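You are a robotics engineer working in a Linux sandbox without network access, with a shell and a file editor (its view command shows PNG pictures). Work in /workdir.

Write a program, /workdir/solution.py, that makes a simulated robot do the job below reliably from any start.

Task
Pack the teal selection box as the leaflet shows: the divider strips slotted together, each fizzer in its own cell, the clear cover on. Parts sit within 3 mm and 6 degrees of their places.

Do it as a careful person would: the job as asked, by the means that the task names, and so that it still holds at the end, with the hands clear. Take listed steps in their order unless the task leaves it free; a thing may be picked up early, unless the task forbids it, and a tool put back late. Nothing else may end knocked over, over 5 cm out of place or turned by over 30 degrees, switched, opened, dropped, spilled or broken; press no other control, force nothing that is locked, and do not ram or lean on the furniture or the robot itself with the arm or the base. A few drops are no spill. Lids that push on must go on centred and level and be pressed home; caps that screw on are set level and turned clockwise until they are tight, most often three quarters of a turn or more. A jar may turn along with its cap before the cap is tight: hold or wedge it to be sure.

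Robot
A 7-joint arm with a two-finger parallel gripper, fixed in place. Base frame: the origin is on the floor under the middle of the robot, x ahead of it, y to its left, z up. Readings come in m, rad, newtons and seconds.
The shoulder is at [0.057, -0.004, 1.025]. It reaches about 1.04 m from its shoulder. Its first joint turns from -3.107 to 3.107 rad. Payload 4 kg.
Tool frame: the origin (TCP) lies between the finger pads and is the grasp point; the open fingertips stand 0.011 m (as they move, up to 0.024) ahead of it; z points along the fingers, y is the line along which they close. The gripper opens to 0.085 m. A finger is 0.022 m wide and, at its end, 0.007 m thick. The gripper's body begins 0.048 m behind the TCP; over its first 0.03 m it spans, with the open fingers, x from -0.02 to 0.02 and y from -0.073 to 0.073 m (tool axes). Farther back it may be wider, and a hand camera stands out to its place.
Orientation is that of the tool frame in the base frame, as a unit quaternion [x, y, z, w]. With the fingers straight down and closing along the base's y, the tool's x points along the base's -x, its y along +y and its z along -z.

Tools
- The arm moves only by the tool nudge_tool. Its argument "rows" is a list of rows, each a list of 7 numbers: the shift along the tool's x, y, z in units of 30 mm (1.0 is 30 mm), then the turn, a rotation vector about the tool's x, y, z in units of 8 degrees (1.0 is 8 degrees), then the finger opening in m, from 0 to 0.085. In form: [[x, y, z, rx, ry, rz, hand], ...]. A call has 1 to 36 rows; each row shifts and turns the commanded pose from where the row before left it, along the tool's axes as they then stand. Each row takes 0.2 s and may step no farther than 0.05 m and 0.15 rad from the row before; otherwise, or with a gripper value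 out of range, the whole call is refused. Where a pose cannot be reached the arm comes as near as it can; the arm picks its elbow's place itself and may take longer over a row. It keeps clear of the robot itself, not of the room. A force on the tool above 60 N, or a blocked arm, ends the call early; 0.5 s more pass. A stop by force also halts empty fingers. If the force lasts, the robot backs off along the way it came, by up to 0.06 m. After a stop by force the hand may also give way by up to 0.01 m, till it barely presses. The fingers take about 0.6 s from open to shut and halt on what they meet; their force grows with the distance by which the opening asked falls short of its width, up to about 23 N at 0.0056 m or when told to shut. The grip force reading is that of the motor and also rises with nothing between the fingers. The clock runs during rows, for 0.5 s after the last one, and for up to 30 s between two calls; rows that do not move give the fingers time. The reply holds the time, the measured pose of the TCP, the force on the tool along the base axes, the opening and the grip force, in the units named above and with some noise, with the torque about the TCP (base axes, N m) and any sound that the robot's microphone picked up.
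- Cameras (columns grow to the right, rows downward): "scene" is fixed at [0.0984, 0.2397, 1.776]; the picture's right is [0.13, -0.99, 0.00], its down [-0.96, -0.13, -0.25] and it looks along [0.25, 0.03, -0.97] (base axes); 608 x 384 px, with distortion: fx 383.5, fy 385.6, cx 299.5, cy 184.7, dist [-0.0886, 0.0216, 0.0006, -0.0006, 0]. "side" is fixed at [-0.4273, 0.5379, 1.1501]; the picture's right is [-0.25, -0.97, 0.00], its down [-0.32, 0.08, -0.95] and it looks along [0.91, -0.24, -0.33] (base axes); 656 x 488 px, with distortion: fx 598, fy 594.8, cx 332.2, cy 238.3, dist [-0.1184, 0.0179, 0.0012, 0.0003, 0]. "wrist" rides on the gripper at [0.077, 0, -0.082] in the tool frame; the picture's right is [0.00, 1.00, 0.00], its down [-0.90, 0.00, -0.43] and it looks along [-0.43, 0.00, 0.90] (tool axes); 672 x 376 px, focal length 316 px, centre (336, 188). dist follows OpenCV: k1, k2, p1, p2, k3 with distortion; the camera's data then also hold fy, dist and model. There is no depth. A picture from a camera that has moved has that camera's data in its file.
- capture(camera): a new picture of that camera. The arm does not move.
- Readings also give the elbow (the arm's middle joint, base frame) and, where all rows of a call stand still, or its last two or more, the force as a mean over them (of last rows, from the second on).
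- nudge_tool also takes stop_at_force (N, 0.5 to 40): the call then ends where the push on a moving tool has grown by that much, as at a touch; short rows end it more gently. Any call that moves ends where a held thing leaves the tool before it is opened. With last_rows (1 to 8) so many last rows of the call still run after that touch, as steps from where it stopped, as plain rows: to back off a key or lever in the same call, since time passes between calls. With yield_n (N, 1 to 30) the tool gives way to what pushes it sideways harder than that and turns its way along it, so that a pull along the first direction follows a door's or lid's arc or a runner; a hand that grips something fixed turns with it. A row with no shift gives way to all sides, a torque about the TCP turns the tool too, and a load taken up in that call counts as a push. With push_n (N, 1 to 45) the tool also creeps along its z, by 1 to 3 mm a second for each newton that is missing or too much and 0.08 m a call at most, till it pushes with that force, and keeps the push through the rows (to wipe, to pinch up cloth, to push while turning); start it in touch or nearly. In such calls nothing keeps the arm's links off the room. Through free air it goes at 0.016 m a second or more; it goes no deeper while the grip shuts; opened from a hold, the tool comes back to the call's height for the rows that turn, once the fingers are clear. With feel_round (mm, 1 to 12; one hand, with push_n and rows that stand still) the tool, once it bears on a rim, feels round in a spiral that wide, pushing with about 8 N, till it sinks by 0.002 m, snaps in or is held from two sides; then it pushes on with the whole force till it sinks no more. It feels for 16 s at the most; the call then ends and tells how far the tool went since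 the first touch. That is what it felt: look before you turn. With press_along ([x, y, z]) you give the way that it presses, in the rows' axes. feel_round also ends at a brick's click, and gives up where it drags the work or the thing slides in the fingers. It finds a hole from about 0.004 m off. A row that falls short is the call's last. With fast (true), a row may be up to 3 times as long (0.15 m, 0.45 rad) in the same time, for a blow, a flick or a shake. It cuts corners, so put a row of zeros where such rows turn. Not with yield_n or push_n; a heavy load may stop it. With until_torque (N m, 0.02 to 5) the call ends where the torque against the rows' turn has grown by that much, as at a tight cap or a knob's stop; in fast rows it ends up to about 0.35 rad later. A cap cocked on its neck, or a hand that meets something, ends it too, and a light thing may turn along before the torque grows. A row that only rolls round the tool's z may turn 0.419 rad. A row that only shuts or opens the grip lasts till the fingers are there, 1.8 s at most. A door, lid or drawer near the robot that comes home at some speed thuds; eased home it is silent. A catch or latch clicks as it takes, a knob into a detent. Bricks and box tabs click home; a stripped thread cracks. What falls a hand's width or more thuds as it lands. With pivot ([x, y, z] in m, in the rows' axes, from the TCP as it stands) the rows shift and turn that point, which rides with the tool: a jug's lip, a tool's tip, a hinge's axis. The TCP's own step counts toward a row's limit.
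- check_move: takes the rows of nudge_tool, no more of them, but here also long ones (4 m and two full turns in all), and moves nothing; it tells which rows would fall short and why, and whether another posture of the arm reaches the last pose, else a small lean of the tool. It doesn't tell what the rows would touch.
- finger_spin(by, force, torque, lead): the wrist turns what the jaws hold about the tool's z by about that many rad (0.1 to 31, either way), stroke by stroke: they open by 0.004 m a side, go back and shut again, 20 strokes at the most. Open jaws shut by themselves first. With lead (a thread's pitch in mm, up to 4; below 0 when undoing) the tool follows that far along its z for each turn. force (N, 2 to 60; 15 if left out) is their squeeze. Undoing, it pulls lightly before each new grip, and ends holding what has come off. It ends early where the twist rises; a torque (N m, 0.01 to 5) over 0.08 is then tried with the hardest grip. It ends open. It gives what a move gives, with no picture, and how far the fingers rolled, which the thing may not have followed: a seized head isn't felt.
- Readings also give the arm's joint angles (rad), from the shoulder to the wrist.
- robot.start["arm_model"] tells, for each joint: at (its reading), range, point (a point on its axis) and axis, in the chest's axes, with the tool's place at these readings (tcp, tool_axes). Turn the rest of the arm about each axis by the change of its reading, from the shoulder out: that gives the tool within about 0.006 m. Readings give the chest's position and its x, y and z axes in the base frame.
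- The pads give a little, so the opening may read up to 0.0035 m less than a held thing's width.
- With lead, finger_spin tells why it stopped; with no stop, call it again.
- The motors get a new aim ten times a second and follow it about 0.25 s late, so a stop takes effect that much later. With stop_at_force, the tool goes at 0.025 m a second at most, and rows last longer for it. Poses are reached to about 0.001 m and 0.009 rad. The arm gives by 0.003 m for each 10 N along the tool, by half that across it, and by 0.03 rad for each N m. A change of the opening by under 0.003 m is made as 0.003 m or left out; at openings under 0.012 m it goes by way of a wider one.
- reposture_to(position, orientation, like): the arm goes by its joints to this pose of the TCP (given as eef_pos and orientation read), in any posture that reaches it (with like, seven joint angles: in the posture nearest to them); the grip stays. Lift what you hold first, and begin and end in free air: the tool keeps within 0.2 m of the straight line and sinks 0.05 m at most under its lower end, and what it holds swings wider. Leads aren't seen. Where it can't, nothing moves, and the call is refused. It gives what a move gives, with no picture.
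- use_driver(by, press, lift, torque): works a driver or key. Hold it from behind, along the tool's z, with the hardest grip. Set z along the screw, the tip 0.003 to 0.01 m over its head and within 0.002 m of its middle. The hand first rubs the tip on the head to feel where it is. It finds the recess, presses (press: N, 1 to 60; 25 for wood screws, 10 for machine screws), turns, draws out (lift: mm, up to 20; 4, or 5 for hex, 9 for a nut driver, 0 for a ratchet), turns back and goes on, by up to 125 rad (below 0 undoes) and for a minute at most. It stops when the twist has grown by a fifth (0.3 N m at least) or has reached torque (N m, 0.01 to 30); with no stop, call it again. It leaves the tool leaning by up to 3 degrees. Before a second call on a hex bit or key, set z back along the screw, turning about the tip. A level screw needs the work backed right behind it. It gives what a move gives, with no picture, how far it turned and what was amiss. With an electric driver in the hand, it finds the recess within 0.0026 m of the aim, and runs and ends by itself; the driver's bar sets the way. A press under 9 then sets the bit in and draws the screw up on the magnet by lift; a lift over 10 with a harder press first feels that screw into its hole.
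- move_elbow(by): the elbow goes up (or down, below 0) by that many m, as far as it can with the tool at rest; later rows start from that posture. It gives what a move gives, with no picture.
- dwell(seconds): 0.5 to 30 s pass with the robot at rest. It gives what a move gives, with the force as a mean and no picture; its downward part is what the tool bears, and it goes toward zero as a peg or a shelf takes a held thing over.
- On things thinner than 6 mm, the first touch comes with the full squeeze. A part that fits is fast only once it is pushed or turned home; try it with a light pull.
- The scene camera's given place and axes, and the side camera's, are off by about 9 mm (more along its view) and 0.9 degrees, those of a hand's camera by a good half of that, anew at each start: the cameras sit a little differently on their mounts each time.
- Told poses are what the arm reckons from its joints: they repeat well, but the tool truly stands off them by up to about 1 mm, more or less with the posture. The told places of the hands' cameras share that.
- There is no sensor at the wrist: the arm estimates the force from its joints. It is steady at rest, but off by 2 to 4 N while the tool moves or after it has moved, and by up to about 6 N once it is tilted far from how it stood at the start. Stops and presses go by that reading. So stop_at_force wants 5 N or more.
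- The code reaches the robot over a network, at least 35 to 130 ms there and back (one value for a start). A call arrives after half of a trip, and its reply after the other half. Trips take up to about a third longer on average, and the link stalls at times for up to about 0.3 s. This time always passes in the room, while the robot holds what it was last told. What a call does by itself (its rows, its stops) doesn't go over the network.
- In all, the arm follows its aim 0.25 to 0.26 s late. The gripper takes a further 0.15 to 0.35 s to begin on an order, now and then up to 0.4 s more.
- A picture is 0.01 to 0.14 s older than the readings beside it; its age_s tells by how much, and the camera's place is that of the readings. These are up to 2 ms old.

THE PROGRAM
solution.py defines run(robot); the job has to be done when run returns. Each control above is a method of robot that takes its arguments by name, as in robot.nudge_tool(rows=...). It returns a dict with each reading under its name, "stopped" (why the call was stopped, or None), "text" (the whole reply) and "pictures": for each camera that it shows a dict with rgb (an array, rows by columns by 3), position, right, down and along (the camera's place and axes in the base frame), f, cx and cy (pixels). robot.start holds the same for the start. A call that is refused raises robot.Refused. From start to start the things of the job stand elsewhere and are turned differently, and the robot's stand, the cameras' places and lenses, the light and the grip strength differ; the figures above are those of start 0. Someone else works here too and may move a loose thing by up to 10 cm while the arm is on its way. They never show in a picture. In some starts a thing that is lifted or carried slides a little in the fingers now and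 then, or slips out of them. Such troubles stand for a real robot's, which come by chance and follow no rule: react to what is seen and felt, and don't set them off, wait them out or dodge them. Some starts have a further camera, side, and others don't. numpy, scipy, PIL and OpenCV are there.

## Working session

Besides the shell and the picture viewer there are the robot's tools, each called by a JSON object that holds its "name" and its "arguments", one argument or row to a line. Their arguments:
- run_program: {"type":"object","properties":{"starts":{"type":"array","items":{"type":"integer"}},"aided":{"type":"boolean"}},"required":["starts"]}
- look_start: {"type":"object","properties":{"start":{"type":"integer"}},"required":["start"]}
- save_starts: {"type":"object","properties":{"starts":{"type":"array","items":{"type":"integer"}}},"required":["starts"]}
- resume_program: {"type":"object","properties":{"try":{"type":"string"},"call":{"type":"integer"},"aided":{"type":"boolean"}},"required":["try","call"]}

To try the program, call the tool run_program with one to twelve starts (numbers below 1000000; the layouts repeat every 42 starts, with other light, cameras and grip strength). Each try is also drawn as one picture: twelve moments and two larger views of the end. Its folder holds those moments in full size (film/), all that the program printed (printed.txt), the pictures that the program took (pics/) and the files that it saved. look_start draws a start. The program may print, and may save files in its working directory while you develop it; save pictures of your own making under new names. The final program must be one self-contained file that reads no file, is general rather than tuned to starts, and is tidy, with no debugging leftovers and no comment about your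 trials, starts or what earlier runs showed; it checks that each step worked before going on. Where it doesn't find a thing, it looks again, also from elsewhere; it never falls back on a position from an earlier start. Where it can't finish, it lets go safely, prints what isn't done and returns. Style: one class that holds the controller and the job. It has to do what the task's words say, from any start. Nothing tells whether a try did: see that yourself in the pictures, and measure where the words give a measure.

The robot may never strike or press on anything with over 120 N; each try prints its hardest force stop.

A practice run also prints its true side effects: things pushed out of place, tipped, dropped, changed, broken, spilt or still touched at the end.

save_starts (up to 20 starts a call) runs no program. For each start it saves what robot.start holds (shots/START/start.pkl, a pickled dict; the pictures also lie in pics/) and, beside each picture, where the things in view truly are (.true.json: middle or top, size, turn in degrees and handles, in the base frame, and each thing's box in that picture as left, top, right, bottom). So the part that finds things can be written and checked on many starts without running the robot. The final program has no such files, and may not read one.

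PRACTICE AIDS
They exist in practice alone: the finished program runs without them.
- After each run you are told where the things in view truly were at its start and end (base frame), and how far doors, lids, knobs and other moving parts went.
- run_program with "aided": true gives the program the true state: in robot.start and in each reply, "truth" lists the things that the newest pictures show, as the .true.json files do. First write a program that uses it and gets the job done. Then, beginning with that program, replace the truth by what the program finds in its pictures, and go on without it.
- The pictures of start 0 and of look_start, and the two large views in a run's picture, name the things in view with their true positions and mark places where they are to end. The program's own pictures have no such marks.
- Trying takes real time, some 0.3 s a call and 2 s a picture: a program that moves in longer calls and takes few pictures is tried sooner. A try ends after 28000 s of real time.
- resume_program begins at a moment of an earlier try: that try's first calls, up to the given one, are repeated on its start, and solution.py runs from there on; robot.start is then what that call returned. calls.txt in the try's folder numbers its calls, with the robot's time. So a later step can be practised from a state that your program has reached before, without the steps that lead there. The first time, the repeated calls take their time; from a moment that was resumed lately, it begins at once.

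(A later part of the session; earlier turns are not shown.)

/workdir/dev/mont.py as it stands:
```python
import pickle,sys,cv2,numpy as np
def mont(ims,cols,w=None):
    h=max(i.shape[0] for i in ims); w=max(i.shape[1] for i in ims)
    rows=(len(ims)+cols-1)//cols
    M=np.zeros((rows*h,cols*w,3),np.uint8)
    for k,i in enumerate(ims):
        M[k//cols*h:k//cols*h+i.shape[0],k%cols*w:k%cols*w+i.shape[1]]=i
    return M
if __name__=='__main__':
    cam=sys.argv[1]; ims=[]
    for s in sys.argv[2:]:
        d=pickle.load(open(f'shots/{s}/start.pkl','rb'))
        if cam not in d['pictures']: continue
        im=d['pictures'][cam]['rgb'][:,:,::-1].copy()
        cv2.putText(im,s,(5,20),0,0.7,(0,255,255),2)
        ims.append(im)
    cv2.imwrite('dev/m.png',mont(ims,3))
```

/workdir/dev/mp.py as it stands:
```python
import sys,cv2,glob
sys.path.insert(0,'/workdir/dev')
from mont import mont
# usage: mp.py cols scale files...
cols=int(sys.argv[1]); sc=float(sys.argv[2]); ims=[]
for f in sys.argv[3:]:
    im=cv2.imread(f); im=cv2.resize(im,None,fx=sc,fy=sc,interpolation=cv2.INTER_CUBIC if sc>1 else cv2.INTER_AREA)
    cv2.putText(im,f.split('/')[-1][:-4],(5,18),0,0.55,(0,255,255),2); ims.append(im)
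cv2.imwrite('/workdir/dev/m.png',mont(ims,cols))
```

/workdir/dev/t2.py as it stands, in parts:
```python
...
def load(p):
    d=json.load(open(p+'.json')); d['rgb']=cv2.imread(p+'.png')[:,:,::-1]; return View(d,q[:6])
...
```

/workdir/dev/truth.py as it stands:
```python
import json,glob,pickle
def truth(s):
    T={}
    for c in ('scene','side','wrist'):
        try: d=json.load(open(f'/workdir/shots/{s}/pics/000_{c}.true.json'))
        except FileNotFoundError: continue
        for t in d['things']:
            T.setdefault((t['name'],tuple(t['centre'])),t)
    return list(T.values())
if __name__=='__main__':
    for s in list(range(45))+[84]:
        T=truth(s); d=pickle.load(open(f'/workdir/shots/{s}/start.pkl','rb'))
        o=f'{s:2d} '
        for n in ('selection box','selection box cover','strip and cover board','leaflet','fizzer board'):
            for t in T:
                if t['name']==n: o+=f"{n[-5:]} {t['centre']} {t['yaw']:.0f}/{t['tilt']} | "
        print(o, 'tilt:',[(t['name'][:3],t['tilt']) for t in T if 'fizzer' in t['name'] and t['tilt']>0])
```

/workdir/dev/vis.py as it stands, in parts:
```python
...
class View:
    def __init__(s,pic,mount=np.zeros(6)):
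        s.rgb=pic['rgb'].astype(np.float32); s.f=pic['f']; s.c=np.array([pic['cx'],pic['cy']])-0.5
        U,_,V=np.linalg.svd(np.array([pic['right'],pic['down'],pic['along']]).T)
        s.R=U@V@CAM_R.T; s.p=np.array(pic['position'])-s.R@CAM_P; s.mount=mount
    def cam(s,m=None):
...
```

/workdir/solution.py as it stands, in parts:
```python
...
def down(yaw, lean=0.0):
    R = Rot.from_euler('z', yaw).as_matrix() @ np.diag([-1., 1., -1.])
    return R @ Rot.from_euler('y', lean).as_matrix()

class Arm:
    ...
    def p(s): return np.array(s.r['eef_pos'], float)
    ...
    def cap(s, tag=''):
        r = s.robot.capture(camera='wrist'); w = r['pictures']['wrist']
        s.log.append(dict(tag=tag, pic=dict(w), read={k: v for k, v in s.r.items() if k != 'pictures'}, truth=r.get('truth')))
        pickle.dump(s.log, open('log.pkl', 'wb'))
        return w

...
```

```bash
mkdir -p /workdir/src && cd /workdir && cat > src/a_head.py <<'E'
"""Pack the selection box: slot the dividers in, fill the cells, put the cover on.

Everything is found with the hand camera, whose mount is first calibrated on the box.
Poses are 4x4 matrices in the base frame, lengths are in metres.
"""
from types import SimpleNamespace

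import cv2
import numpy as np
from scipy.optimize import least_squares
from scipy.spatial.transform import Rotation

MM = 0.001
DEG = np.pi / 180
UP = np.array([0.0, 0.0, 1.0])

# The work place. Heights are above the table top.
TABLE = 0.74
BOARD = 0.0075
SURVEY = 0.42
WIDE = 0.085

# The hand camera's nominal place and axes (right, down, along) in the tool frame.
CAMERA = np.array([[0, -0.90283, -0.43, 0.077],
                   [1, 0, 0, 0],
                   [0, -0.43, 0.90283, -0.0817],
                   [0, 0, 0, 1]])

# The box: origin on the table under its middle, label on the -y wall.
TRAY = np.array([0.107, 0.056])
RIM, PLINTH, FLOOR, RIBS = 0.028, 0.008, 0.006, 0.019
PITCH = 0.052

# The strips: origin in the middle of the top edge. RACK is how they stand on their board.
LONG, SHORT, STRIP_HEIGHT, STRIP_THICK = 0.206, 0.104, 0.022, 0.003
RACK = [(LONG, 0, 0), (SHORT, -0.061, -0.023), (SHORT, 0.061, -0.023), (SHORT, 0, -0.046)]

# The leaflet: origin in the middle of its lower edge, leaning back along +y.
LEAFLET_WIDTH, LEAFLET_SLOPE = 0.42, 54 * DEG


def pose(x=0.0, y=0.0, z=0.0, yaw=0.0):
    c, s = np.cos(yaw), np.sin(yaw)
    return np.array([[c, -s, 0, x], [s, c, 0, y], [0, 0, 1, z], [0, 0, 0, 1]], float)


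def turn(rotvec):
    out = np.eye(4)
    out[:3, :3] = cv2.Rodrigues(np.array(rotvec, float))[0]
    return out


def rotvec(frame):
    return Rotation.from_matrix(frame[:3, :3]).as_rotvec()


def inverse(frame):
    out = np.eye(4)
    out[:3, :3] = frame[:3, :3].T
    out[:3, 3] = -out[:3, :3] @ frame[:3, 3]
    return out


def apply(frame, points):
    return np.asarray(points, float) @ frame[:3, :3].T + frame[:3, 3]


def shifted(frame, by):
    out = frame.copy()
    out[:3, 3] += by
    return out


def nudged(frame, step):
    """The frame shifted by step[:3] and turned about its origin by step[3:], in base axes."""
    out = turn(step[3:]) @ frame
    out[:3, 3] = frame[:3, 3] + step[:3]
    return out


def wrap(angle, period=2 * np.pi):
    return (angle + period / 2) % period - period / 2


def yaw_of(frame):
    return np.arctan2(frame[1, 0], frame[0, 0])


def tilt_of(frame):
    return np.arccos(np.clip(frame[2, 2], -1, 1))


def hand_pose(point, heading, lean=0.0):
    """Fingers down at a point, the camera looking along the heading."""
    return pose(*point, heading) @ np.diag([-1.0, 1, -1, 1]) @ turn([0, lean, 0])


def heading_of(tool):
    ahead = np.cross(tool[:3, 1], UP) - tool[:3, 0]
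    return np.arctan2(ahead[1], ahead[0])


def finger_reach(opening):
    """How far the fingertips stand ahead of the TCP."""
    return np.sqrt(0.057 ** 2 - (opening / 2 - 0.005) ** 2) - 0.0325


def grid(*axes):
    return np.stack(np.meshgrid(*axes, indexing="ij"), -1).reshape(-1, len(axes))


def ramp(value, low, high):
    return np.clip((value - low) / (high - low), 0, 1)


def sample(image, pixels):
    pixels = pixels.astype(np.float32)
    return cv2.remap(image, pixels[..., 0], pixels[..., 1], cv2.INTER_LINEAR)


def segments(lines):
    """Points, tangents and outward directions along (start, end, outward, count) lines."""
    parts = [(np.linspace(a, b, n), np.tile(np.subtract(b, a), (n, 1)), np.tile(out, (n, 1)))
             for a, b, out, n in lines]
    return [np.vstack(column).astype(float) for column in zip(*parts)]


# Each cue gives, for colours, a signal that falls across the thing's outline, and how much
# a colour looks like the thing.
def teal_cue(rgb):
    r, g, b = np.moveaxis(rgb, -1, 0)
    return 0.22 * (g + b) - r, ramp((np.minimum(g, b) - r) / (r + g + b + 12), 0.02, 0.09)


def white_cue(rgb):
    low, high = rgb.min(-1), rgb.max(-1)
    return low, ramp((high - low) / (high + 8), 0.32, 0.18) * ramp(low, 35, 60)
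E
cat > src/b_arm.py <<'E'


class Packer:
    def __init__(self, robot):
        self.robot = robot
        self.reading = robot.start
        self.opening = WIDE
        self.mount = np.zeros(6)
        self.bias = np.zeros(3)
        self.heading = None
        self.box = self.leaflet = self.cover = None
        self.strips = []
        self.fizzers = {}
        self.done = []

    # ------------------------------------------------------------------ the arm

    @property
    def tool(self):
        out = np.eye(4)
        out[:3, :3] = Rotation.from_quat(self.reading["orientation"]).as_matrix()
        out[:3, 3] = self.reading["eef_pos"] + self.bias
        return out

    def turn_to(self, goal):
        """The turn about the vertical that takes the hand to a pose within the wrist's range."""
        tool = self.tool
        swing = np.arctan2(goal[1, 3], goal[0, 3]) - np.arctan2(tool[1, 3], tool[0, 3])
        wound = wrap(heading_of(tool) - np.arctan2(tool[1, 3], tool[0, 3]) + np.pi)
        roll = self.reading["joint angles"][6]
        wound = roll + wrap(wound - roll)
        short = wrap(heading_of(goal) - heading_of(tool))
        end = wound + short - swing
        if abs(end) > 205 * DEG and abs(short) > 30 * DEG:
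            return short - 2 * np.pi * np.sign(end)
        return short

    def rows(self, start, goal, step, spin=None):
        spin = wrap(heading_of(goal) - heading_of(start)) if spin is None else spin
        rest = rotvec(inverse(pose(yaw=spin) @ start) @ goal)
        shift = goal[:3, 3] - start[:3, 3]
        count = int(max(np.linalg.norm(shift) / step, (abs(spin) + np.linalg.norm(rest)) / 0.145)) + 1
        rows, last = [], start
        for part in np.arange(1, count + 1) / count:
            now = pose(yaw=spin * part) @ start @ turn(rest * part)
            now[:3, 3] = start[:3, 3] + shift * part
            delta = inverse(last) @ now
            rows.append([*(delta[:3, 3] / 0.03), *(rotvec(delta) / (8 * DEG)), self.opening])
            last = now
        return rows

    def send(self, rows, **options):
        for first in range(0, len(rows), 36):
            batch = np.array(rows[first:first + 36], float).tolist()
            self.reading = self.robot.nudge_tool(rows=batch, **options)
            if self.reading["stopped"]:
                return False
        return True

    def move(self, *goals, step=0.04, rest=0, **options):
        """Straight lines through the goals; false if the arm was stopped on the way."""
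        rows, start = [], self.tool
        for goal in goals:
            rows += self.rows(start, goal, step)
            start = goal
        return self.send(rows + [[0] * 6 + [self.opening]] * rest, **options)

    def travel(self, goal, height=0.0, step=0.04):
        """Up to a safe height, across with the turn that the wrist allows, and down."""
        start, spin = self.tool, self.turn_to(goal)
        top = max(TABLE + height, min(start[2, 3], goal[2, 3]))
        while True:
            high = shifted(start, UP * max(top - start[2, 3], 0))
            over = shifted(goal, UP * max(top - goal[2, 3], 0))
            way = [pose(*(high[:3, 3] + (over[:3, 3] - high[:3, 3]) * part), heading_of(high) + spin * part)
                   for part in np.linspace(0, 1, 13)[1:-1]]
            hand = self.hand_points(self.opening)
            if top > TABLE + 0.3 or all(self.leaflet_gap(apply(hand_pose(w[:3, 3], yaw_of(w)), hand)) > 0.008
                                        for w in way):
                break
            top += 0.02
        rows = self.rows(start, high, step) if top > start[2, 3] + MM else []
        rows += self.rows(high, over, step, spin)
        rows += self.rows(over, goal, step) if top > goal[2, 3] + MM else []
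        return self.send(rows + [[0] * 6 + [self.opening]])

    def grip(self, opening):
        self.opening = float(np.clip(opening, 0, WIDE))
        self.send([[0] * 6 + [self.opening]] * 2)
        return self.reading["grip_width"]

    def miss(self, goal, lever):
        """How far from a goal the tool stands sideways, at its worst within a lever's length."""
        error = inverse(goal) @ self.tool
        return np.hypot(error[0, 3], abs(error[1, 3]) + abs(error[1, 0]) * lever)

    def settle(self, goal, lever, within):
        """Comes down on a pose until it is met closely: short steps would only stick."""
        for _ in range(6):
            self.move(goal @ pose(z=-0.008), goal, step=0.005)
            if self.reading["stopped"] or self.miss(goal, lever) < within:
                break
        return not self.reading["stopped"]

    @staticmethod
    def hand_points(opening):
        tip, half = finger_reach(opening), opening / 2
        side = np.vstack([grid([-0.011, 0, 0.011], [half, half + 0.007], tip - np.array([0, 0.012, 0.024, 0.036])),
                          grid([-0.013, 0.013], [half + 0.022], [tip - 0.042]),
                          grid([-0.02, 0.02], [0.02, 0.06 + 0.3 * half], [-0.048, -0.078]),
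                          grid([-0.058, 0.06, 0.1], [0.02], [-0.075, -0.11]),
                          grid([0.09], [0.045], [-0.14]),
                          grid([-0.035, 0.035], [0.035], [-0.09, -0.14, -0.2, -0.26, -0.32])])
        return np.vstack([side, side * [1, -1, 1]])

    def leaflet_gap(self, points):
        if self.leaflet is None:
            return np.inf
        sheet = self.leaflet @ turn([LEAFLET_SLOPE, 0, 0]) @ pose(y=0.165, z=-0.02)
        return self.block_gap(points, sheet, (LEAFLET_WIDTH / 2, 0.165, 0.02))

    @staticmethod
    def block_gap(points, frame, half):
        beyond = np.abs(apply(inverse(frame), points)) - half
        return (np.linalg.norm(np.maximum(beyond, 0), axis=1) + np.minimum(beyond.max(1), 0)).min()
E
cat > src/c_cam.py <<'E'

    # ------------------------------------------------------------------ the cameras

    def look(self, camera="wrist"):
        picture = self.robot.capture(camera=camera)["pictures"][camera]
        view = self.view_of(picture)
        if camera == "wrist":
            view.tool = view.told @ inverse(CAMERA)
            view.opening = self.reading["grip_width"]
            self.bias = view.tool[:3, 3] - self.reading["eef_pos"]
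            self.mask_fingers(view)
        return view

    @staticmethod
    def view_of(picture):
        told = np.eye(4)
        u, _, v = np.linalg.svd(np.array([picture["right"], picture["down"], picture["along"]]).T)
        told[:3, :3], told[:3, 3] = u @ v, picture["position"]
        rgb = np.asarray(picture["rgb"], np.float32)
        return SimpleNamespace(rgb=rgb, told=told, tool=None, free=np.ones(rgb.shape[:2], np.float32),
                               focal=np.array([picture["f"], picture.get("fy", picture["f"])]),
                               centre=np.array([picture["cx"], picture["cy"]]) - 0.5,
                               dist=picture.get("dist"))

    def eye(self, view, mount=None):
        if view.tool is None:
            return view.told
        return view.tool @ nudged(CAMERA, self.mount if mount is None else mount)

    def project(self, view, points, mount=None):
        seen = apply(inverse(self.eye(view, mount)), points)
        flat = seen[..., :2] / np.maximum(seen[..., 2:], MM)
        if view.dist is not None:
            square = np.minimum((flat ** 2).sum(-1, keepdims=True), 1.5)
            flat = flat * (1 + view.dist[0] * square + view.dist[1] * square ** 2)
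        return flat * view.focal + view.centre

    def blank(self, view, points, margin, free=None):
        hull = cv2.convexHull(np.clip(self.project(view, points), -4000, 4000).astype(np.int32))
        free = view.free if free is None else free
        cv2.fillConvexPoly(free, hull, 0)
        cv2.polylines(free, [hull], True, 0, 2 * margin)

    def mask_fingers(self, view):
        tip, half = finger_reach(view.opening), view.opening / 2
        margin = 3 if self.mount.any() else 18
        for side in (1, -1):
            pad = grid([-0.011, 0.011], [half, half + 0.008], [tip, tip - 0.04])
            link = grid([-0.016, 0.016], [half, half + 0.035], [tip - 0.038, -0.05])
            for part in (pad, link):
                self.blank(view, apply(view.tool, part * [1, side, 1]), margin)
        cv2.rectangle(view.free, (0, 0), view.free.shape[::-1], 0, 6)

    def aim(self, point, distance, heading, lean=0.0):
        """The tool pose from which a point is seen from this far, raised if the leaflet is in the way."""
        tool = hand_pose((0, 0, 0), heading, lean)
        tool = shifted(tool, point - apply(tool @ CAMERA, (0, -0.08 * distance, distance)))
        while self.leaflet_gap(apply(tool, self.hand_points(self.opening))) < 0.012:
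            tool = shifted(tool, UP * 0.01)
        return tool

    def plan_view(self, view, middle, half, height, cell):
        """The picture laid on a level plane: colours, where they are known, and each cell's place."""
        steps = np.arange(-half, half, cell)
        places = grid(middle[0] + steps, middle[1] + steps, [TABLE + height]).reshape(len(steps), -1, 3)
        pixels = self.project(view, places)
        return sample(view.rgb, pixels), sample(view.free, pixels), places

    @staticmethod
    def match(scores, places, patches, yaws):
        """Best score and pose of a pattern of (x, y, half length, half width, weight) patches."""
        cell = places[1, 0, 0] - places[0, 0, 0]
        size = int(max(np.hypot(abs(x) + a, abs(y) + b) for x, y, a, b, _ in patches) / cell) + 2
        steps = np.arange(-size, size + 1) * cell
        best = (-np.inf, None)
        for yaw in yaws:
            local = grid(steps, steps) @ pose(yaw=yaw)[:2, :2]
            kernel = 0
            for x, y, a, b, weight in patches:
                inside = ramp(np.abs(local - (x, y)) - (a, b), cell / 2, -cell / 2).prod(1)
                kernel = kernel + weight * inside / inside.sum()
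            response = cv2.filter2D(scores.astype(np.float32), -1, kernel.reshape(len(steps), -1),
                                    borderType=cv2.BORDER_CONSTANT)
            peak = np.unravel_index(response.argmax(), response.shape)
            if response[peak] > best[0]:
                best = (response[peak], pose(*places[peak], yaw))
        return best

    def edges(self, view, frame, outline, cue, reach):
        """Seeks a thing's outline across each of its points: points, pixels, normals, found, in view."""
        points, tangents, outward = outline
        at = self.project(view, apply(frame, points))
        along = self.project(view, apply(frame, points + 1e-3 * tangents)) - at
        along /= np.linalg.norm(along, axis=1, keepdims=True) + 1e-12
        normal = along[:, ::-1] * (1, -1)
        away = self.project(view, apply(frame, points + 1e-4 * outward)) - at
        normal *= np.where((normal * away).sum(1, keepdims=True) < 0, -1, 1)
        steps = np.arange(-reach - 3, reach + 3.1, 0.5)
        line = at[:, None] + steps[:, None] * normal[:, None]
        signal, like = cue(sum(sample(view.rgb, line + side * along[:, None]) for side in (-1.5, 0, 1.5)) / 3)
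        fall = signal[:, :-2] - signal[:, 2:]
        like = np.maximum(like[:, :-12], like[:, 3:-9])
        score = np.sqrt(np.maximum(fall[:, 5:-5], 0)) * like * sample(view.free, line[:, 6:-6])
        each = np.arange(len(points))[:, None]
        peak = (score * (1 - 0.4 * (steps[6:-6] / reach) ** 2)).argmax(1)[:, None]
        near = peak + 5 + np.arange(-3, 4)
        weight = np.maximum(fall[each, near] - 0.5 * fall[each, peak + 5], 0) + 1e-9
        offset = (weight * steps[near + 1]).sum(1) / weight.sum(1)
        found = score[each, peak][:, 0] > 1.8
        return points, at + offset[:, None] * normal, normal, found, sample(view.free, at[:, None])[:, 0] > 0.5

    def fit(self, views, start, seek, freedom, reaches, axes=None):
        """Fits a pose to the edges that seek finds; freedom is the doubt along and about the axes.

        Gives the pose and the share of the outline in view that lies on an edge."""
        frame, total = start, np.zeros(6)
        basis = np.kron(np.eye(2), (start if axes is None else axes)[:3, :3]) * np.maximum(freedom, 1e-9)
        for reach in reaches:
            found = [(view, *seek(view, frame, reach)) for view in views]
            scale = max(reach / 4, 0.6)
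            for _ in range(3):
                matrix, vector, agree = np.eye(6), -total, []
                for view, points, pixels, normals, weight, visible in found:
                    eye, points = self.eye(view), apply(frame, points)
                    seen = apply(inverse(eye), points)
                    flat = seen[:, :2] / np.maximum(seen[:, 2:], MM)
                    error = ((flat * view.focal + view.centre - pixels) * normals).sum(1)
                    slope = np.c_[normals, -(normals * flat).sum(1)] @ eye[:3, :3].T
                    slope *= view.focal[0] / np.maximum(seen[:, 2:], MM)
                    slope = np.c_[slope, np.cross(points - frame[:3, 3], slope)] @ basis
                    agree.append((weight * ramp(np.abs(error), 1.8, 0.8))[visible])
                    weight = weight * visible / (scale ** 2 + error ** 2 + error ** 4 / (3 * scale) ** 2)
                    matrix = matrix + slope.T @ (slope * weight[:, None])
                    vector = vector - slope.T @ (weight * error)
                total = total + np.linalg.solve(matrix, vector)
                frame = nudged(start, basis @ total)
        agree = np.concatenate(agree)
        return frame, agree.sum() / max(len(agree), 20)
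E
cat > src/d_box.py <<'E'

    # ------------------------------------------------------------------ the box and the leaflet

    def seek_box(self, view, frame, reach):
        eye = apply(inverse(frame), self.eye(view)[:3, 3])
        lines = []
        for axis, side in ((0, 1), (0, -1), (1, 1), (1, -1)):
            out, span = np.eye(3)[axis] * side, np.eye(3)[1 - axis] * (TRAY[1 - axis] - 0.004)
            middle = out * TRAY[axis] + UP * (PLINTH if eye @ out > TRAY[axis] else RIM)
            lines.append((middle - span, middle + span, out, 24 * (1 + axis)))
        return self.edges(view, frame, segments(lines), teal_cue, reach)

    def spot_box(self, view, middle, half):
        rgb, free, places = self.plan_view(view, middle, half, RIM, 0.004)
        a, b = TRAY
        patches = [(0, s * (b - 0.006), a, 0.005, 0.3) for s in (1, -1)]
        patches += [(s * (a - 0.006), 0, 0.005, b, 0.2) for s in (1, -1)]
        patches += [(0, s * (b + 0.016), a, 0.005, -0.5) for s in (1, -1)]
        patches += [(s * (a + 0.016), 0, 0.005, b, -0.5) for s in (1, -1)]
        score, frame = self.match(teal_cue(rgb)[1] * free, places, patches, np.arange(0, 180, 4) * DEG)
        return score, shifted(frame, -UP * RIM)

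    def fit_box(self, view, start, doubt=0.01):
        reaches = (14, 8, 4, 3) if doubt > 0.003 else (5, 3, 3)
        return self.fit([view], start, self.seek_box, (doubt, doubt, 0, 0, 0, 8 * doubt), reaches)

    def survey(self, point):
        """A picture from high over a point."""
        heading = np.arctan2(point[1], point[0]) - np.pi if self.leaflet is None else yaw_of(self.leaflet) - np.pi / 2
        tool = hand_pose((point[0], point[1], TABLE + SURVEY), heading, 0.25)
        self.travel(shifted(tool, -0.02 * tool[:3, 0]), SURVEY - 0.1)
        return self.look()

    def find_box(self):
        """Seeks the box where it was last, or where the fixed camera sees teal, then all round."""
        if self.box is None:
            hint = self.spot_box(self.look("scene"), (0.3, 0.3), 0.7)[1][:3, 3]
        else:
            hint = self.box[:3, 3]
        bearing = np.arctan2(hint[1], hint[0])
        others = [0.6 * np.array([np.cos(bearing + a), np.sin(bearing + a)]) for a in (0, 0.6, -0.6, 1.2, -1.2)]
        for point in [hint[:2] * min(1, 0.72 / np.linalg.norm(hint[:2]))] + others:
            view = self.survey(point)
            score, frame = self.spot_box(view, point, 0.5)
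            if score > 0.45:
                frame, share = self.fit_box(view, frame)
                if share > 0.4:
                    if self.box is not None and np.cos(yaw_of(frame) - yaw_of(self.box)) < 0:
                        frame = frame @ pose(yaw=np.pi)
                    self.box = frame
                    return view
        raise RuntimeError("the box was not found")

    def find_leaflet(self, view):
        rgb, free, places = self.plan_view(view, self.box[:2, 3], 0.4, 0, 0.004)
        half = LEAFLET_WIDTH / 2
        patches = [(0, 0.012, half - 0.004, 0.01, 1), (0, -0.008, half, 0.005, -1)]
        patches += [(s * (half + 0.016), 0.006, 0.008, 0.006, -0.2) for s in (1, -1)]
        facing = np.arctan2(self.box[1, 3], self.box[0, 3]) - np.pi / 2
        score, frame = self.match(white_cue(rgb)[1] * free, places, patches, facing + np.arange(-45, 46) * DEG)
        if score > 0.4:
            self.leaflet = frame
        return score > 0.4

    def calibrate(self):
        """Finds how the camera sits on its mount, from views of the box with the hand turned."""
        facing = yaw_of(self.leaflet) - np.pi / 2
        views, frames = [], []
        for spin, distance, lean in ((0, 0.32, 0), (0, 0.19, 0), (-80, 0.23, 0), (-80, 0.21, 0.35),
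                                     (80, 0.21, 0.35), (80, 0.23, 0)):
            self.travel(self.aim(self.box[:3, 3] + UP * RIM, distance, facing + spin * DEG, lean), 0.12)
            views.append(self.look())
            frames.append(self.fit([views[-1]], self.box, self.seek_box, (0.01, 0.01, 0.005, 0, 0, 0.05), (20, 10, 5))[0])
        box = self.box
        for reach in (5, 4, 3, 3):
            found = [self.seek_box(view, frame, reach) for view, frame in zip(views, frames)]

            def errors(q):
                frame = pose(q[6], q[7], TABLE, q[8])
                return np.concatenate([((self.project(view, apply(frame, points), q[:6]) - pixels) * normals).sum(1)[ok & seen]
                                       for view, (points, pixels, normals, ok, seen) in zip(views, found)])

            start = np.r_[self.mount, box[:2, 3], yaw_of(box)]
            q = least_squares(errors, least_squares(errors, start, x_scale=0.01, loss="soft_l1").x,
                              x_scale=0.01, loss="cauchy", f_scale=0.5).x
            self.mount, box = q[:6], pose(q[6], q[7], TABLE, q[8])
            frames = [box] * len(views)
        shares = [self.fit([view], box, self.seek_box, np.zeros(6), (3,))[1] for view in views]
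        self.note("calibration", self.mount[:3] / MM, self.mount[3:] / DEG, shares, np.median(np.abs(errors(q))), box)
        if min(shares) < 0.55:
            self.mount = np.zeros(6)
            return False
        self.box = box
        return True

    def read_label(self):
        """Turns the box's frame so that the label is on its -y wall."""
        nearer = 0 if self.box[:2, 1] @ self.box[:2, 3] > 0 else np.pi
        for flip in (nearer, nearer + np.pi):
            frame = self.box @ pose(yaw=flip)
            options = [shifted(self.aim(frame[:3, 3], 0.3, yaw_of(frame) + a), -0.15 * frame[:3, 1]) for a in (0, np.pi)]
            tool = min(options, key=lambda t: abs(self.turn_to(t)))
            while self.leaflet_gap(apply(tool, self.hand_points(WIDE))) < 0.012:
                tool = shifted(tool, UP * 0.01)
            self.travel(tool, 0.12)
            view = self.look()
            frame, share = self.fit_box(view, frame)
            label = grid(np.linspace(-0.025, 0.025, 20), [-TRAY[1]], np.linspace(0.015, 0.022, 4))
            teal = teal_cue(sample(view.rgb, self.project(view, apply(frame, label))[None]))[1].mean()
            self.note("label", share, teal)
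            if share > 0.5 and teal < 0.5:
                self.box = frame
                return True
        return False

    def watch_box(self, view, doubt=0.01):
        """Updates the box's pose from a picture; false if it isn't where it was."""
        frame, share = self.fit_box(view, self.box, doubt)
        self.note("box", share, inverse(self.box) @ frame)
        if share > 0.45:
            self.box = frame
        return share > 0.45

    def take_stock(self):
        for _ in range(3):
            view = self.find_box()
            if not self.find_leaflet(view) and not self.find_leaflet(self.survey(self.box[:2, 3] * 1.1)):
                continue
            if self.calibrate() and self.read_label():
                return
        raise RuntimeError("the box and the leaflet could not be measured")
E
cat > src/e_strip.py <<'E'

    # ------------------------------------------------------------------ the dividers

    def seek_strip(self, length):
        half, side = length / 2, STRIP_THICK / 2
        stops = [-half, half]
        if length == LONG:
            stops = np.sort(np.r_[stops, grid([-PITCH, 0, PITCH], [-0.0026, 0.0026]).sum(1)])
        lines = []
        for a, b in np.reshape(stops, (-1, 2)):
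            lines += [((a + 0.003, s * side, 0), (b - 0.003, s * side, 0), (0, s, 0), int((b - a) / 0.004)) for s in (1, -1)]
            lines += [((x, -side / 3, 0), (x, side / 3, 0), (s, 0, 0), 4) for x, s in ((a, -1), (b, 1))]
        outline = segments(lines)
        return lambda view, frame, reach: self.edges(view, frame, outline, white_cue, reach)

    def find_rack(self):
        """Finds the strips on their board, by the pattern of their top edges."""
        for across in (0.3, 0.2, 0.4, -0.3):
            point = self.box[:3, 3] + across * self.leaflet[:3, 0] - 0.04 * self.leaflet[:3, 1]
            self.travel(self.aim(point, 0.36, yaw_of(self.leaflet) - np.pi / 2, 0.3), 0.15)
            view = self.look()
            rgb, free, places = self.plan_view(view, point, 0.25, BOARD + STRIP_HEIGHT, 0.0012)
            low = np.log(rgb.min(-1) + 20)
            ridge = ramp(low - cv2.morphologyEx(low, cv2.MORPH_OPEN, np.ones((6, 6))), 0.05, 0.35) * free
            patches = [(x, y + d, length / 2, 0.0015, w) for length, x, y in RACK
                       for d, w in ((0, 0.25), (0.008, -0.06), (-0.008, -0.06))]
            score, frame = self.match(ridge, places, patches, yaw_of(self.leaflet) + np.arange(-24, 25, 1.5) * DEG)
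            self.note("rack", score, frame)
            if score > 0.4:
                self.strips = [SimpleNamespace(length=length, frame=frame @ pose(x, y)) for length, x, y in RACK]
                return
        raise RuntimeError("the divider strips were not found")

    def strip_grasps(self, frame, length):
        """The two tool poses on a strip; a short one is held beside its slot."""
        aside = PITCH / 2 if length == SHORT else 0
        return [frame @ pose(yaw=flip) @ hand_pose((aside, 0, finger_reach(0) - 0.012), 0) for flip in (0, np.pi)]

    def strain(self, tool):
        """How far the wrist is wound from the middle of its range at a pose."""
        return abs(wrap(heading_of(tool) - np.arctan2(tool[1, 3], tool[0, 3]) + np.pi))

    def pick_strip(self, strip):
        """Takes a strip from its clips; gives its pose in the tool frame."""
        seek = self.seek_strip(strip.length)
        flip = int(np.argmin([self.strain(g) for g in self.strip_grasps(strip.frame, strip.length)]))
        self.opening = 0.014
        for back, up, doubt in ((0.05, 0.07, 0.006), (0.012, 0.026, 0.002)):
            grasp = self.strip_grasps(strip.frame, strip.length)[flip]
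            self.travel(grasp @ pose(x=back, z=-up), 0.11 if up > 0.05 else 0)
            frame, share = self.fit([self.look()], strip.frame, seek, (doubt, doubt, 0, 0, 0, 6 * doubt), (8, 5, 3, 3))
            self.note("strip", share, inverse(strip.frame) @ frame)
            if share < 0.5:
                return None
            strip.frame = frame
        grasp = self.strip_grasps(strip.frame, strip.length)[flip]
        self.move(grasp @ pose(z=-0.016), step=0.02)
        self.move(grasp, step=0.004, stop_at_force=8)
        self.grip(0)
        self.note("gripped", self.reading["grip_width"], self.reading["finger_force"], inverse(grasp) @ self.tool)
        held = inverse(self.tool) @ strip.frame
        self.move(self.tool @ pose(z=-0.014), step=0.005)
        self.move(self.tool @ pose(z=-0.045), step=0.02)
        return held

    def see_strip(self, view, strip, held):
        frame, share = self.fit([view], view.tool @ held, self.seek_strip(strip.length),
                                (0.004, 0.001, 0.0003, 0, 0, 0.01), (10, 5, 3, 3))
        self.note("held", share, inverse(view.tool @ held) @ frame, inverse(view.tool) @ frame)
        return inverse(view.tool) @ frame if share > 0.5 else None

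    def insert_strip(self, strip, held, place):
        seats = [place @ pose(yaw=flip) @ inverse(held) for flip in (0, np.pi)]
        flip = int(np.argmin([self.strain(self.box @ s) for s in seats])) * np.pi
        seat = lambda: self.box @ place @ pose(yaw=flip) @ inverse(held)
        self.travel(seat() @ pose(x=0.04, z=-0.07), 0.085)
        view = self.look()
        self.watch_box(view)
        held = self.see_strip(view, strip, held)
        self.move(seat() @ pose(z=-0.04), seat() @ pose(z=-0.027), step=0.02)
        view = self.look()
        self.watch_box(view, 0.001)
        held = self.see_strip(view, strip, held)
        self.settle(seat() @ pose(z=-0.016), strip.length / 2, 0.0003)
        self.note("settled", inverse(seat()) @ self.tool)
        view = self.look()
        self.note("settled", inverse(seat()) @ self.tool)
        self.move(self.tool @ pose(z=0.0175), step=0.0015, stop_at_force=6)
        self.note("pressed", inverse(seat()) @ self.tool, self.reading["stopped"], self.reading["ft_force"], self.reading["moment"])
        view = self.look()
        self.watch_box(view, 0.001)
        self.see_strip(view, strip, held)
        self.grip(0.014)
        self.move(self.tool @ pose(z=-0.03), self.tool @ pose(x=0.04, z=-0.07), step=0.015)
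        view = self.look()
        self.watch_box(view)
        frame, share = self.fit([view], self.box @ place, self.seek_strip(strip.length), (0.002, 0.002, 0, 0, 0, 0.02), (5, 3, 3))
        self.note("in box", share, inverse(self.box @ place) @ frame)

    def fit_dividers(self):
        self.find_rack()
        places = [pose(z=RIM)] + [pose(x, 0, RIM, np.pi / 2) for x in (0, -PITCH, PITCH)]
        for strip, place in zip(self.strips, places):
            held = self.pick_strip(strip)
            self.insert_strip(strip, held, place)
E
cat > src/z_run.py <<'E'

    def run(self):
        self.take_stock()
        self.fit_dividers()


def run(robot):
    Packer(robot).run()
E
cat > dev/hooks.py <<'E'


# ---- development hooks
import pickle as _pk, time as _tm
def _fmt(a):
    if isinstance(a, np.ndarray) and a.shape == (4, 4):
        return "<%.1f %.1f %.1f | %.2f %.2f %.2f>" % (*(a[:3, 3] * 1e3), *(rotvec(a) / DEG))
    if isinstance(a, (np.ndarray, list, tuple)):
        return "[" + " ".join(_fmt(x) for x in a) + "]"
    if isinstance(a, (float, np.floating)):
        return "%.4g" % a if abs(a) < 0.1 else "%.2f" % a
    return str(a)
class _Rec:
    def __init__(s, robot):
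        s._r = robot; s.start = robot.start; s.Refused = robot.Refused; s.log = []; s.n = 0; s.pics = 0
    def __getattr__(s, name):
        def call(**kw):
            out = getattr(s._r, name)(**kw); s.n += 1
            keep = dict(out); keep["pictures"] = {c: {k: v for k, v in p.items() if k != "rgb"} for c, p in out["pictures"].items()}
            s.pics += bool(keep["pictures"])
            s.log.append((name, kw, keep))
            if out.get("stopped"): _note(None, "STOP", out["stopped"])
            if "sound" in out["text"] or "hear" in out["text"]: _note(None, "SOUND", [l for l in out["text"].split("\n") if "sound" in l or "hear" in l])
            return out
        return call
_LOG = []; _REC = [None]
def _note(self, *a):
    r = _REC[0]
    _LOG.append("%d/%d " % (r.n, r.pics) + " ".join(_fmt(x) for x in a) if r else " ".join(_fmt(x) for x in a))
    if not r: print(_LOG[-1])
Packer.note = _note
def run(robot):
    rec = _REC[0] = _Rec(robot); t0 = _tm.time(); p = Packer(rec)
    try:
        _main(p)
    finally:
        open("notes.txt", "w").write("\n".join(_LOG) + "\n")
        _pk.dump(dict(log=rec.log, mount=p.mount, start={k: v for k, v in robot.start.items() if k != "pictures"}), open("log.pkl", "wb"))
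        print("real %.0f s, cpu %.0f s, %d pictures" % (_tm.time() - t0, _tm.process_time(), rec.pics))
def _main(p):
    p.run()
E
cat > dev/build.sh <<'E'
#!/bin/bash
cd /workdir; cat src/*.py dev/hooks.py $1 > solution.py; cat src/*.py dev/hooks.py > dev/sol.py; python3 -c "import ast;ast.parse(open('solution.py').read())"
E
chmod +x dev/build.sh; dev/build.sh; cat > dev/t4.py <<'E'
import sys,pickle,time; sys.path.insert(0,'/workdir/dev')
from sol import *
from truth import truth
from types import SimpleNamespace as NS
for s in range(42):
    d=pickle.load(open(f'shots/{s}/start.pkl','rb')); p=Packer(NS(start=d))
    t0=time.time(); sc,f=p.spot_box(p.view_of(d['pictures']['scene']),(0.3,0.3),0.7)
    b=[t for t in truth(s) if t['name']=='selection box'][0]
    print(s,'%.2f'%sc,np.round((f[:2,3]-b['centre'][:2])*1e3),round(wrap(yaw_of(f)-b['yaw']*DEG,np.pi)/DEG),end=' | ')
print(time.time()-t0)
E
python3 dev/t4.py
```

```text
0 0.97 [  7. -18.] 0 | 1 0.88 [13. -2.] 2 | 2 0.85 [ -7. -17.] -1 | 3 0.50 [-2. 22.] 1 | 4 0.47 [-5.  0.] 2 | 5 0.53 [  2. -18.] 3 | 6 0.98 [ 7. 17.] 1 | 7 0.98 [-1. 28.] -1 | 8 0.86 [-22. -14.] 1 | 9 0.82 [ 22. -11.] 1 | 10 0.90 [-10.   5.] 0 | 11 0.37 [12. 10.] -2 | 12 0.83 [-27.  -5.] 2 | 13 0.91 [11.  3.] 1 | 14 0.81 [-4.  9.] -2 | 15 0.77 [-16.  -5.] 2 | 16 0.87 [-2. -8.] 0 | 17 0.90 [ 18. -10.] 0 | 18 0.97 [-2. 17.] 1 | 19 0.94 [-1. 20.] 0 | 20 0.93 [-6.  9.] 1 | 21 0.89 [1. 3.] -1 | 22 0.87 [7. 5.] 1 | 23 0.89 [ 4. -3.] 1 | 24 0.85 [-11.   5.] 3 | 25 0.45 [ 10. -11.] -1 | 26 0.95 [10.  2.] 1 | 27 0.87 [  7. -14.] -2 | 28 0.85 [ -6. -16.] 1 | 29 0.95 [ 1. 17.] -2 | 30 0.91 [-7. -6.] 0 | 31 0.77 [-24. -14.] 0 | 32 0.88 [-1. 12.] 1 | 33 0.76 [ 0. 17.] -2 | 34 0.91 [15. 17.] 1 | 35 0.49 [15. 14.] 2 | 36 0.86 [ -4. -29.] 0 | 37 0.95 [14.  2.]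 1 | 38 0.97 [14. -5.] 0 | 39 0.90 [-2.  6.] 0 | 40 0.42 [ -5. -14.] -2 | 41 0.95 [-1. -4.] 0 | 0.7596263885498047
```

{"name": "run_program", "arguments": {
  "starts": [0]
}}

```text
start 0: the program ran to its end; ended at 133 s after 111 calls; force stops 0; side effects: none; picture: runs/010_start0/film.png
truly, at the start (base frame, m): selection box middle [0.465, 0.358, 0.754], turned -44.0 degrees; long divider strip middle [0.64, 0.084, 0.758], turned -46.0 degrees; selection box cover middle [0.697, 0.138, 0.774], turned -46.0 degrees; short divider strip middle [0.581, 0.112, 0.758], turned -46.0 degrees; short divider strip middle [0.665, 0.024, 0.758], turned -46.0 degrees; short divider strip middle [0.607, 0.052, 0.758], turned -46.0 degrees; heart fizzer middle [0.25, 0.479, 0.763], turned -51.0 degrees; star fizzer middle [0.388, 0.497, 0.763], turned 32.0 degrees; egg fizzer middle [0.186, 0.436, 0.754], turned 125.0 degrees; round fizzer middle [0.167, 0.556, 0.763], turned -99.0 degrees; clover fizzer middle [0.315, 0.533, 0.763], turned -51.0 degrees; flower fizzer middle [0.263, 0.576, 0.763], turned 74.0 degrees; square fizzer middle [0.327, 0.603, 0.76], turned -49.0 degrees; hexagon fizzer middle [0.248, 0.646, 0.763], turned 147.0 degrees; strip and cover board middle [0.669, 0.111, 0.748], turned -46.0 degrees
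truly, at the end (base frame, m): selection box middle [0.463, 0.357, 0.754], turned -44.0 degrees; long divider strip middle [0.462, 0.357, 0.755], turned -44.0 degrees; selection box cover middle [0.698, 0.138, 0.774], turned -46.0 degrees; short divider strip middle [0.462, 0.357, 0.755], turned 46.0 degrees; short divider strip middle [0.425, 0.393, 0.755], turned 46.0 degrees; short divider strip middle [0.5, 0.321, 0.763], turned 46.0 degrees; heart fizzer middle [0.25, 0.479, 0.763], turned -51.0 degrees; star fizzer middle [0.388, 0.497, 0.763], turned 32.0 degrees; egg fizzer middle [0.186, 0.436, 0.754], turned 125.0 degrees; round fizzer middle [0.167, 0.556, 0.763], turned -99.0 degrees; clover fizzer middle [0.315, 0.533, 0.763], turned -51.0 degrees; flower fizzer middle [0.263, 0.576, 0.763], turned 74.0 degrees; square fizzer middle [0.327, 0.603, 0.76], turned -49.0 degrees; hexagon fizzer middle [0.248, 0.646, 0.763], turned 147.0 degrees; leaflet middle [0.63, 0.475, 0.873], turned -45.0 degrees; strip and cover board middle [0.669, 0.111, 0.748], turned -46.0 degrees
real 219 s, cpu 5 s, 38 pictures
```

```bash
cd /workdir; cat runs/010_start0/notes.txt; python3 dev/mp.py 4 0.68 $(ls runs/010_start0/pics/*wrist.png | tail -n +9 | head -16)
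```

```text
15/8 calibration [4.46 5.01 1.52] [0.92 -0.58 -0.53] [0.88 0.96 0.89 0.72 0.87 0.79] 0.20 <464.6 359.2 740.0 | 0.00 0.00 136.59>
17/9 label 0.88 0
19/10 rack 0.87 <639.6 84.8 769.5 | 0.00 0.00 -46.81>
21/11 strip 0.98 <-0.2 -0.7 0.0 | -0.00 0.00 0.79>
23/12 strip 0.98 <0.2 0.1 0.0 | 0.00 0.00 0.03>
26/12 gripped 0.0024 17.60 <-0.3 -0.5 -0.6 | 0.19 0.17 -0.10>
30/13 box 0.67 <2.0 -0.5 0.0 | 0.00 -0.00 0.04>
30/13 held 0.71 <0.8 0.3 0.1 | 0.00 -0.00 0.04> <1.0 0.3 12.9 | 179.80 0.09 0.26>
32/14 box 0.77 <0.0 0.2 0.0 | 0.00 -0.00 -0.02>
32/14 held 0.86 <-0.2 -0.0 0.1 | 0.00 -0.00 0.08> <0.8 0.3 12.7 | 179.80 -0.03 0.26>
35/14 settled <-0.1 0.0 -16.0 | -0.05 -0.10 -0.03>
36/15 settled <-0.4 0.3 -16.1 | -0.05 -0.10 -0.03>
37/15 STOP stopped in row 11: the force on the tool changed by as much as was asked; the commanded pose now lies on the row's line, as far along as the tool got
37/15 pressed <-0.3 0.2 -5.0 | 0.08 0.22 -0.14> stopped in row 11: the force on the tool changed by as much as was asked; the commanded pose now lies on the row's line, as far along as the tool got [0 1.00 2.70] [-0.14 -0.17 0.12]
38/16 box 1.00 <0.0 -0.3 0.0 | 0.00 -0.00 0.08>
38/16 held 0.71 <-1.8 0.0 0.1 | 0.00 -0.00 0.01> <-1.0 0.3 12.7 | 179.80 -0.05 0.26>
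41/17 box 0.70 <0.2 0.1 0.0 | 0.00 -0.00 -0.10>
41/17 in box 0.81 <-1.5 0.1 0.0 | 0.00 -0.00 0.56>
43/18 strip 0.93 <0.8 -1.0 0.0 | 0.00 0.00 0.84>
45/19 strip 0.93 <0.5 -0.1 0.0 | 0.00 0.00 -0.04>
48/19 gripped 0.0024 17.60 <-0.5 -0.4 -0.1 | 0.26 0.02 0.00>
52/20 box 0.91 <-0.2 1.1 0.0 | -0.00 0.00 -0.12>
52/20 held 0.52 <0.6 -0.3 0.0 | -0.00 -0.00 0.28> <27.1 0.8 12.4 | 179.74 -0.44 0.03>
54/21 box 0.92 <-0.3 -0.1 0.0 | -0.00 0.00 0.19>
54/21 held 0.64 <0.0 0.1 0.0 | 0.00 0.00 -0.14> <27.2 0.6 12.4 | 179.74 -0.21 0.03>
60/21 settled <-0.6 -0.1 -15.6 | -0.17 -0.23 0.21>
61/22 settled <-0.7 0.1 -15.5 | -0.17 -0.23 0.21>
62/22 pressed <-1.1 -0.1 1.9 | -0.17 -0.23 0.21> None [-0.10 1.20 1.90] [-0.20 -0.08 0.20]
63/23 box 0.79 <-0.0 -1.0 0.0 | -0.00 -0.00 0.09>
63/23 held 0.97 <-0.4 0.5 0.0 | -0.00 -0.00 0.31> <26.7 0.2 12.4 | 179.74 -0.70 0.03>
66/24 box 0.97 <-0.4 -0.1 0.0 | -0.00 0.00 -0.02>
66/24 in box 1.00 <0.1 0.2 0.0 | 0.00 0.00 0.10>
68/25 strip 0.93 <0.8 0.1 0.0 | 0.00 0.00 0.98>
70/26 strip 0.93 <0.4 -0.4 0.0 | 0.00 0.00 -0.18>
73/26 gripped 0.0024 17.30 <-0.1 0.5 0.7 | -0.12 0.30 0.05>
77/27 box 0.95 <0.1 0.1 -0.0 | -0.00 0.00 -0.01>
77/27 held 0.62 <0.6 -1.2 0.0 | 0.00 0.00 0.22> <26.7 0.7 11.7 | -179.88 0.42 -0.47>
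79/28 box 0.95 <0.1 0.2 0.0 | -0.00 0.00 0.12>
79/28 held 0.64 <0.0 -0.1 0.0 | 0.00 0.00 0.13> <26.7 0.7 11.6 | -179.88 0.62 -0.47>
85/28 settled <-0.4 0.1 -15.5 | 0.24 0.00 -0.13>
86/29 settled <-0.7 0.2 -15.6 | 0.24 0.00 -0.13>
87/29 pressed <-0.4 -0.3 2.0 | 0.24 0.00 -0.13> None [0 0.90 1.90] [-0.07 -0.09 0.24]
88/30 box 0.96 <-0.3 -0.5 0.0 | -0.00 -0.00 0.19>
88/30 held 0.93 <-0.5 0.6 0.0 | 0.00 0.00 0.08> <26.2 0.1 11.6 | -179.88 0.75 -0.47>
91/31 box 0.97 <-0.4 -0.3 -0.0 | -0.00 0.00 -0.18>
91/31 in box 1.00 <-0.2 -0.2 0.0 | 0.00 0.00 -0.61>
93/32 strip 0.93 <0.8 -1.2 0.0 | -0.00 0.00 0.79>
95/33 strip 0.92 <0.5 -0.1 0.0 | 0.00 0.00 -0.03>
98/33 gripped 0.0024 17.00 <-0.0 -0.6 0.5 | 0.47 -0.07 0.11>
102/34 box 0.94 <0.0 -0.7 0.0 | -0.00 0.00 0.19>
102/34 held 0.53 <1.0 -0.1 0.0 | -0.00 -0.00 0.28> <27.0 0.8 11.7 | 179.53 -0.61 -0.11>
104/35 box 0.85 <-0.2 -0.2 0.0 | -0.00 0.00 0.11>
104/35 held 0.69 <-0.0 0.1 0.0 | -0.00 -0.00 0.56> <27.0 0.7 11.7 | 179.53 -1.49 -0.11>
105/35 settled <-0.2 -0.1 -16.3 | -0.23 -0.20 -0.03>
106/36 settled <-0.1 0.3 -16.3 | -0.23 -0.20 -0.03>
107/36 STOP stopped in row 5: the force on the tool changed by as much as was asked; the commanded pose now lies on the row's line, as far along as the tool got
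107/36 pressed <0.2 0.5 -11.8 | -0.23 -0.20 -0.03> stopped in row 5: the force on the tool changed by as much as was asked; the commanded pose now lies on the row's line, as far along as the tool got [-0.60 1.30 2.20] [-0.24 -0.10 0.14]
108/37 box 0.83 <0.3 -0.4 0.0 | -0.00 0.00 -0.39>
108/37 held 0.79 <-0.1 0.1 0.0 | 0.00 0.00 -0.03> <26.9 0.5 11.7 | 179.53 -1.45 -0.11>
111/38 box 0.97 <-0.0 0.3 0.0 | -0.00 0.00 0.05>
111/38 in box 0.93 <0.8 -0.8 0.0 | 0.00 0.00 -0.55>
```

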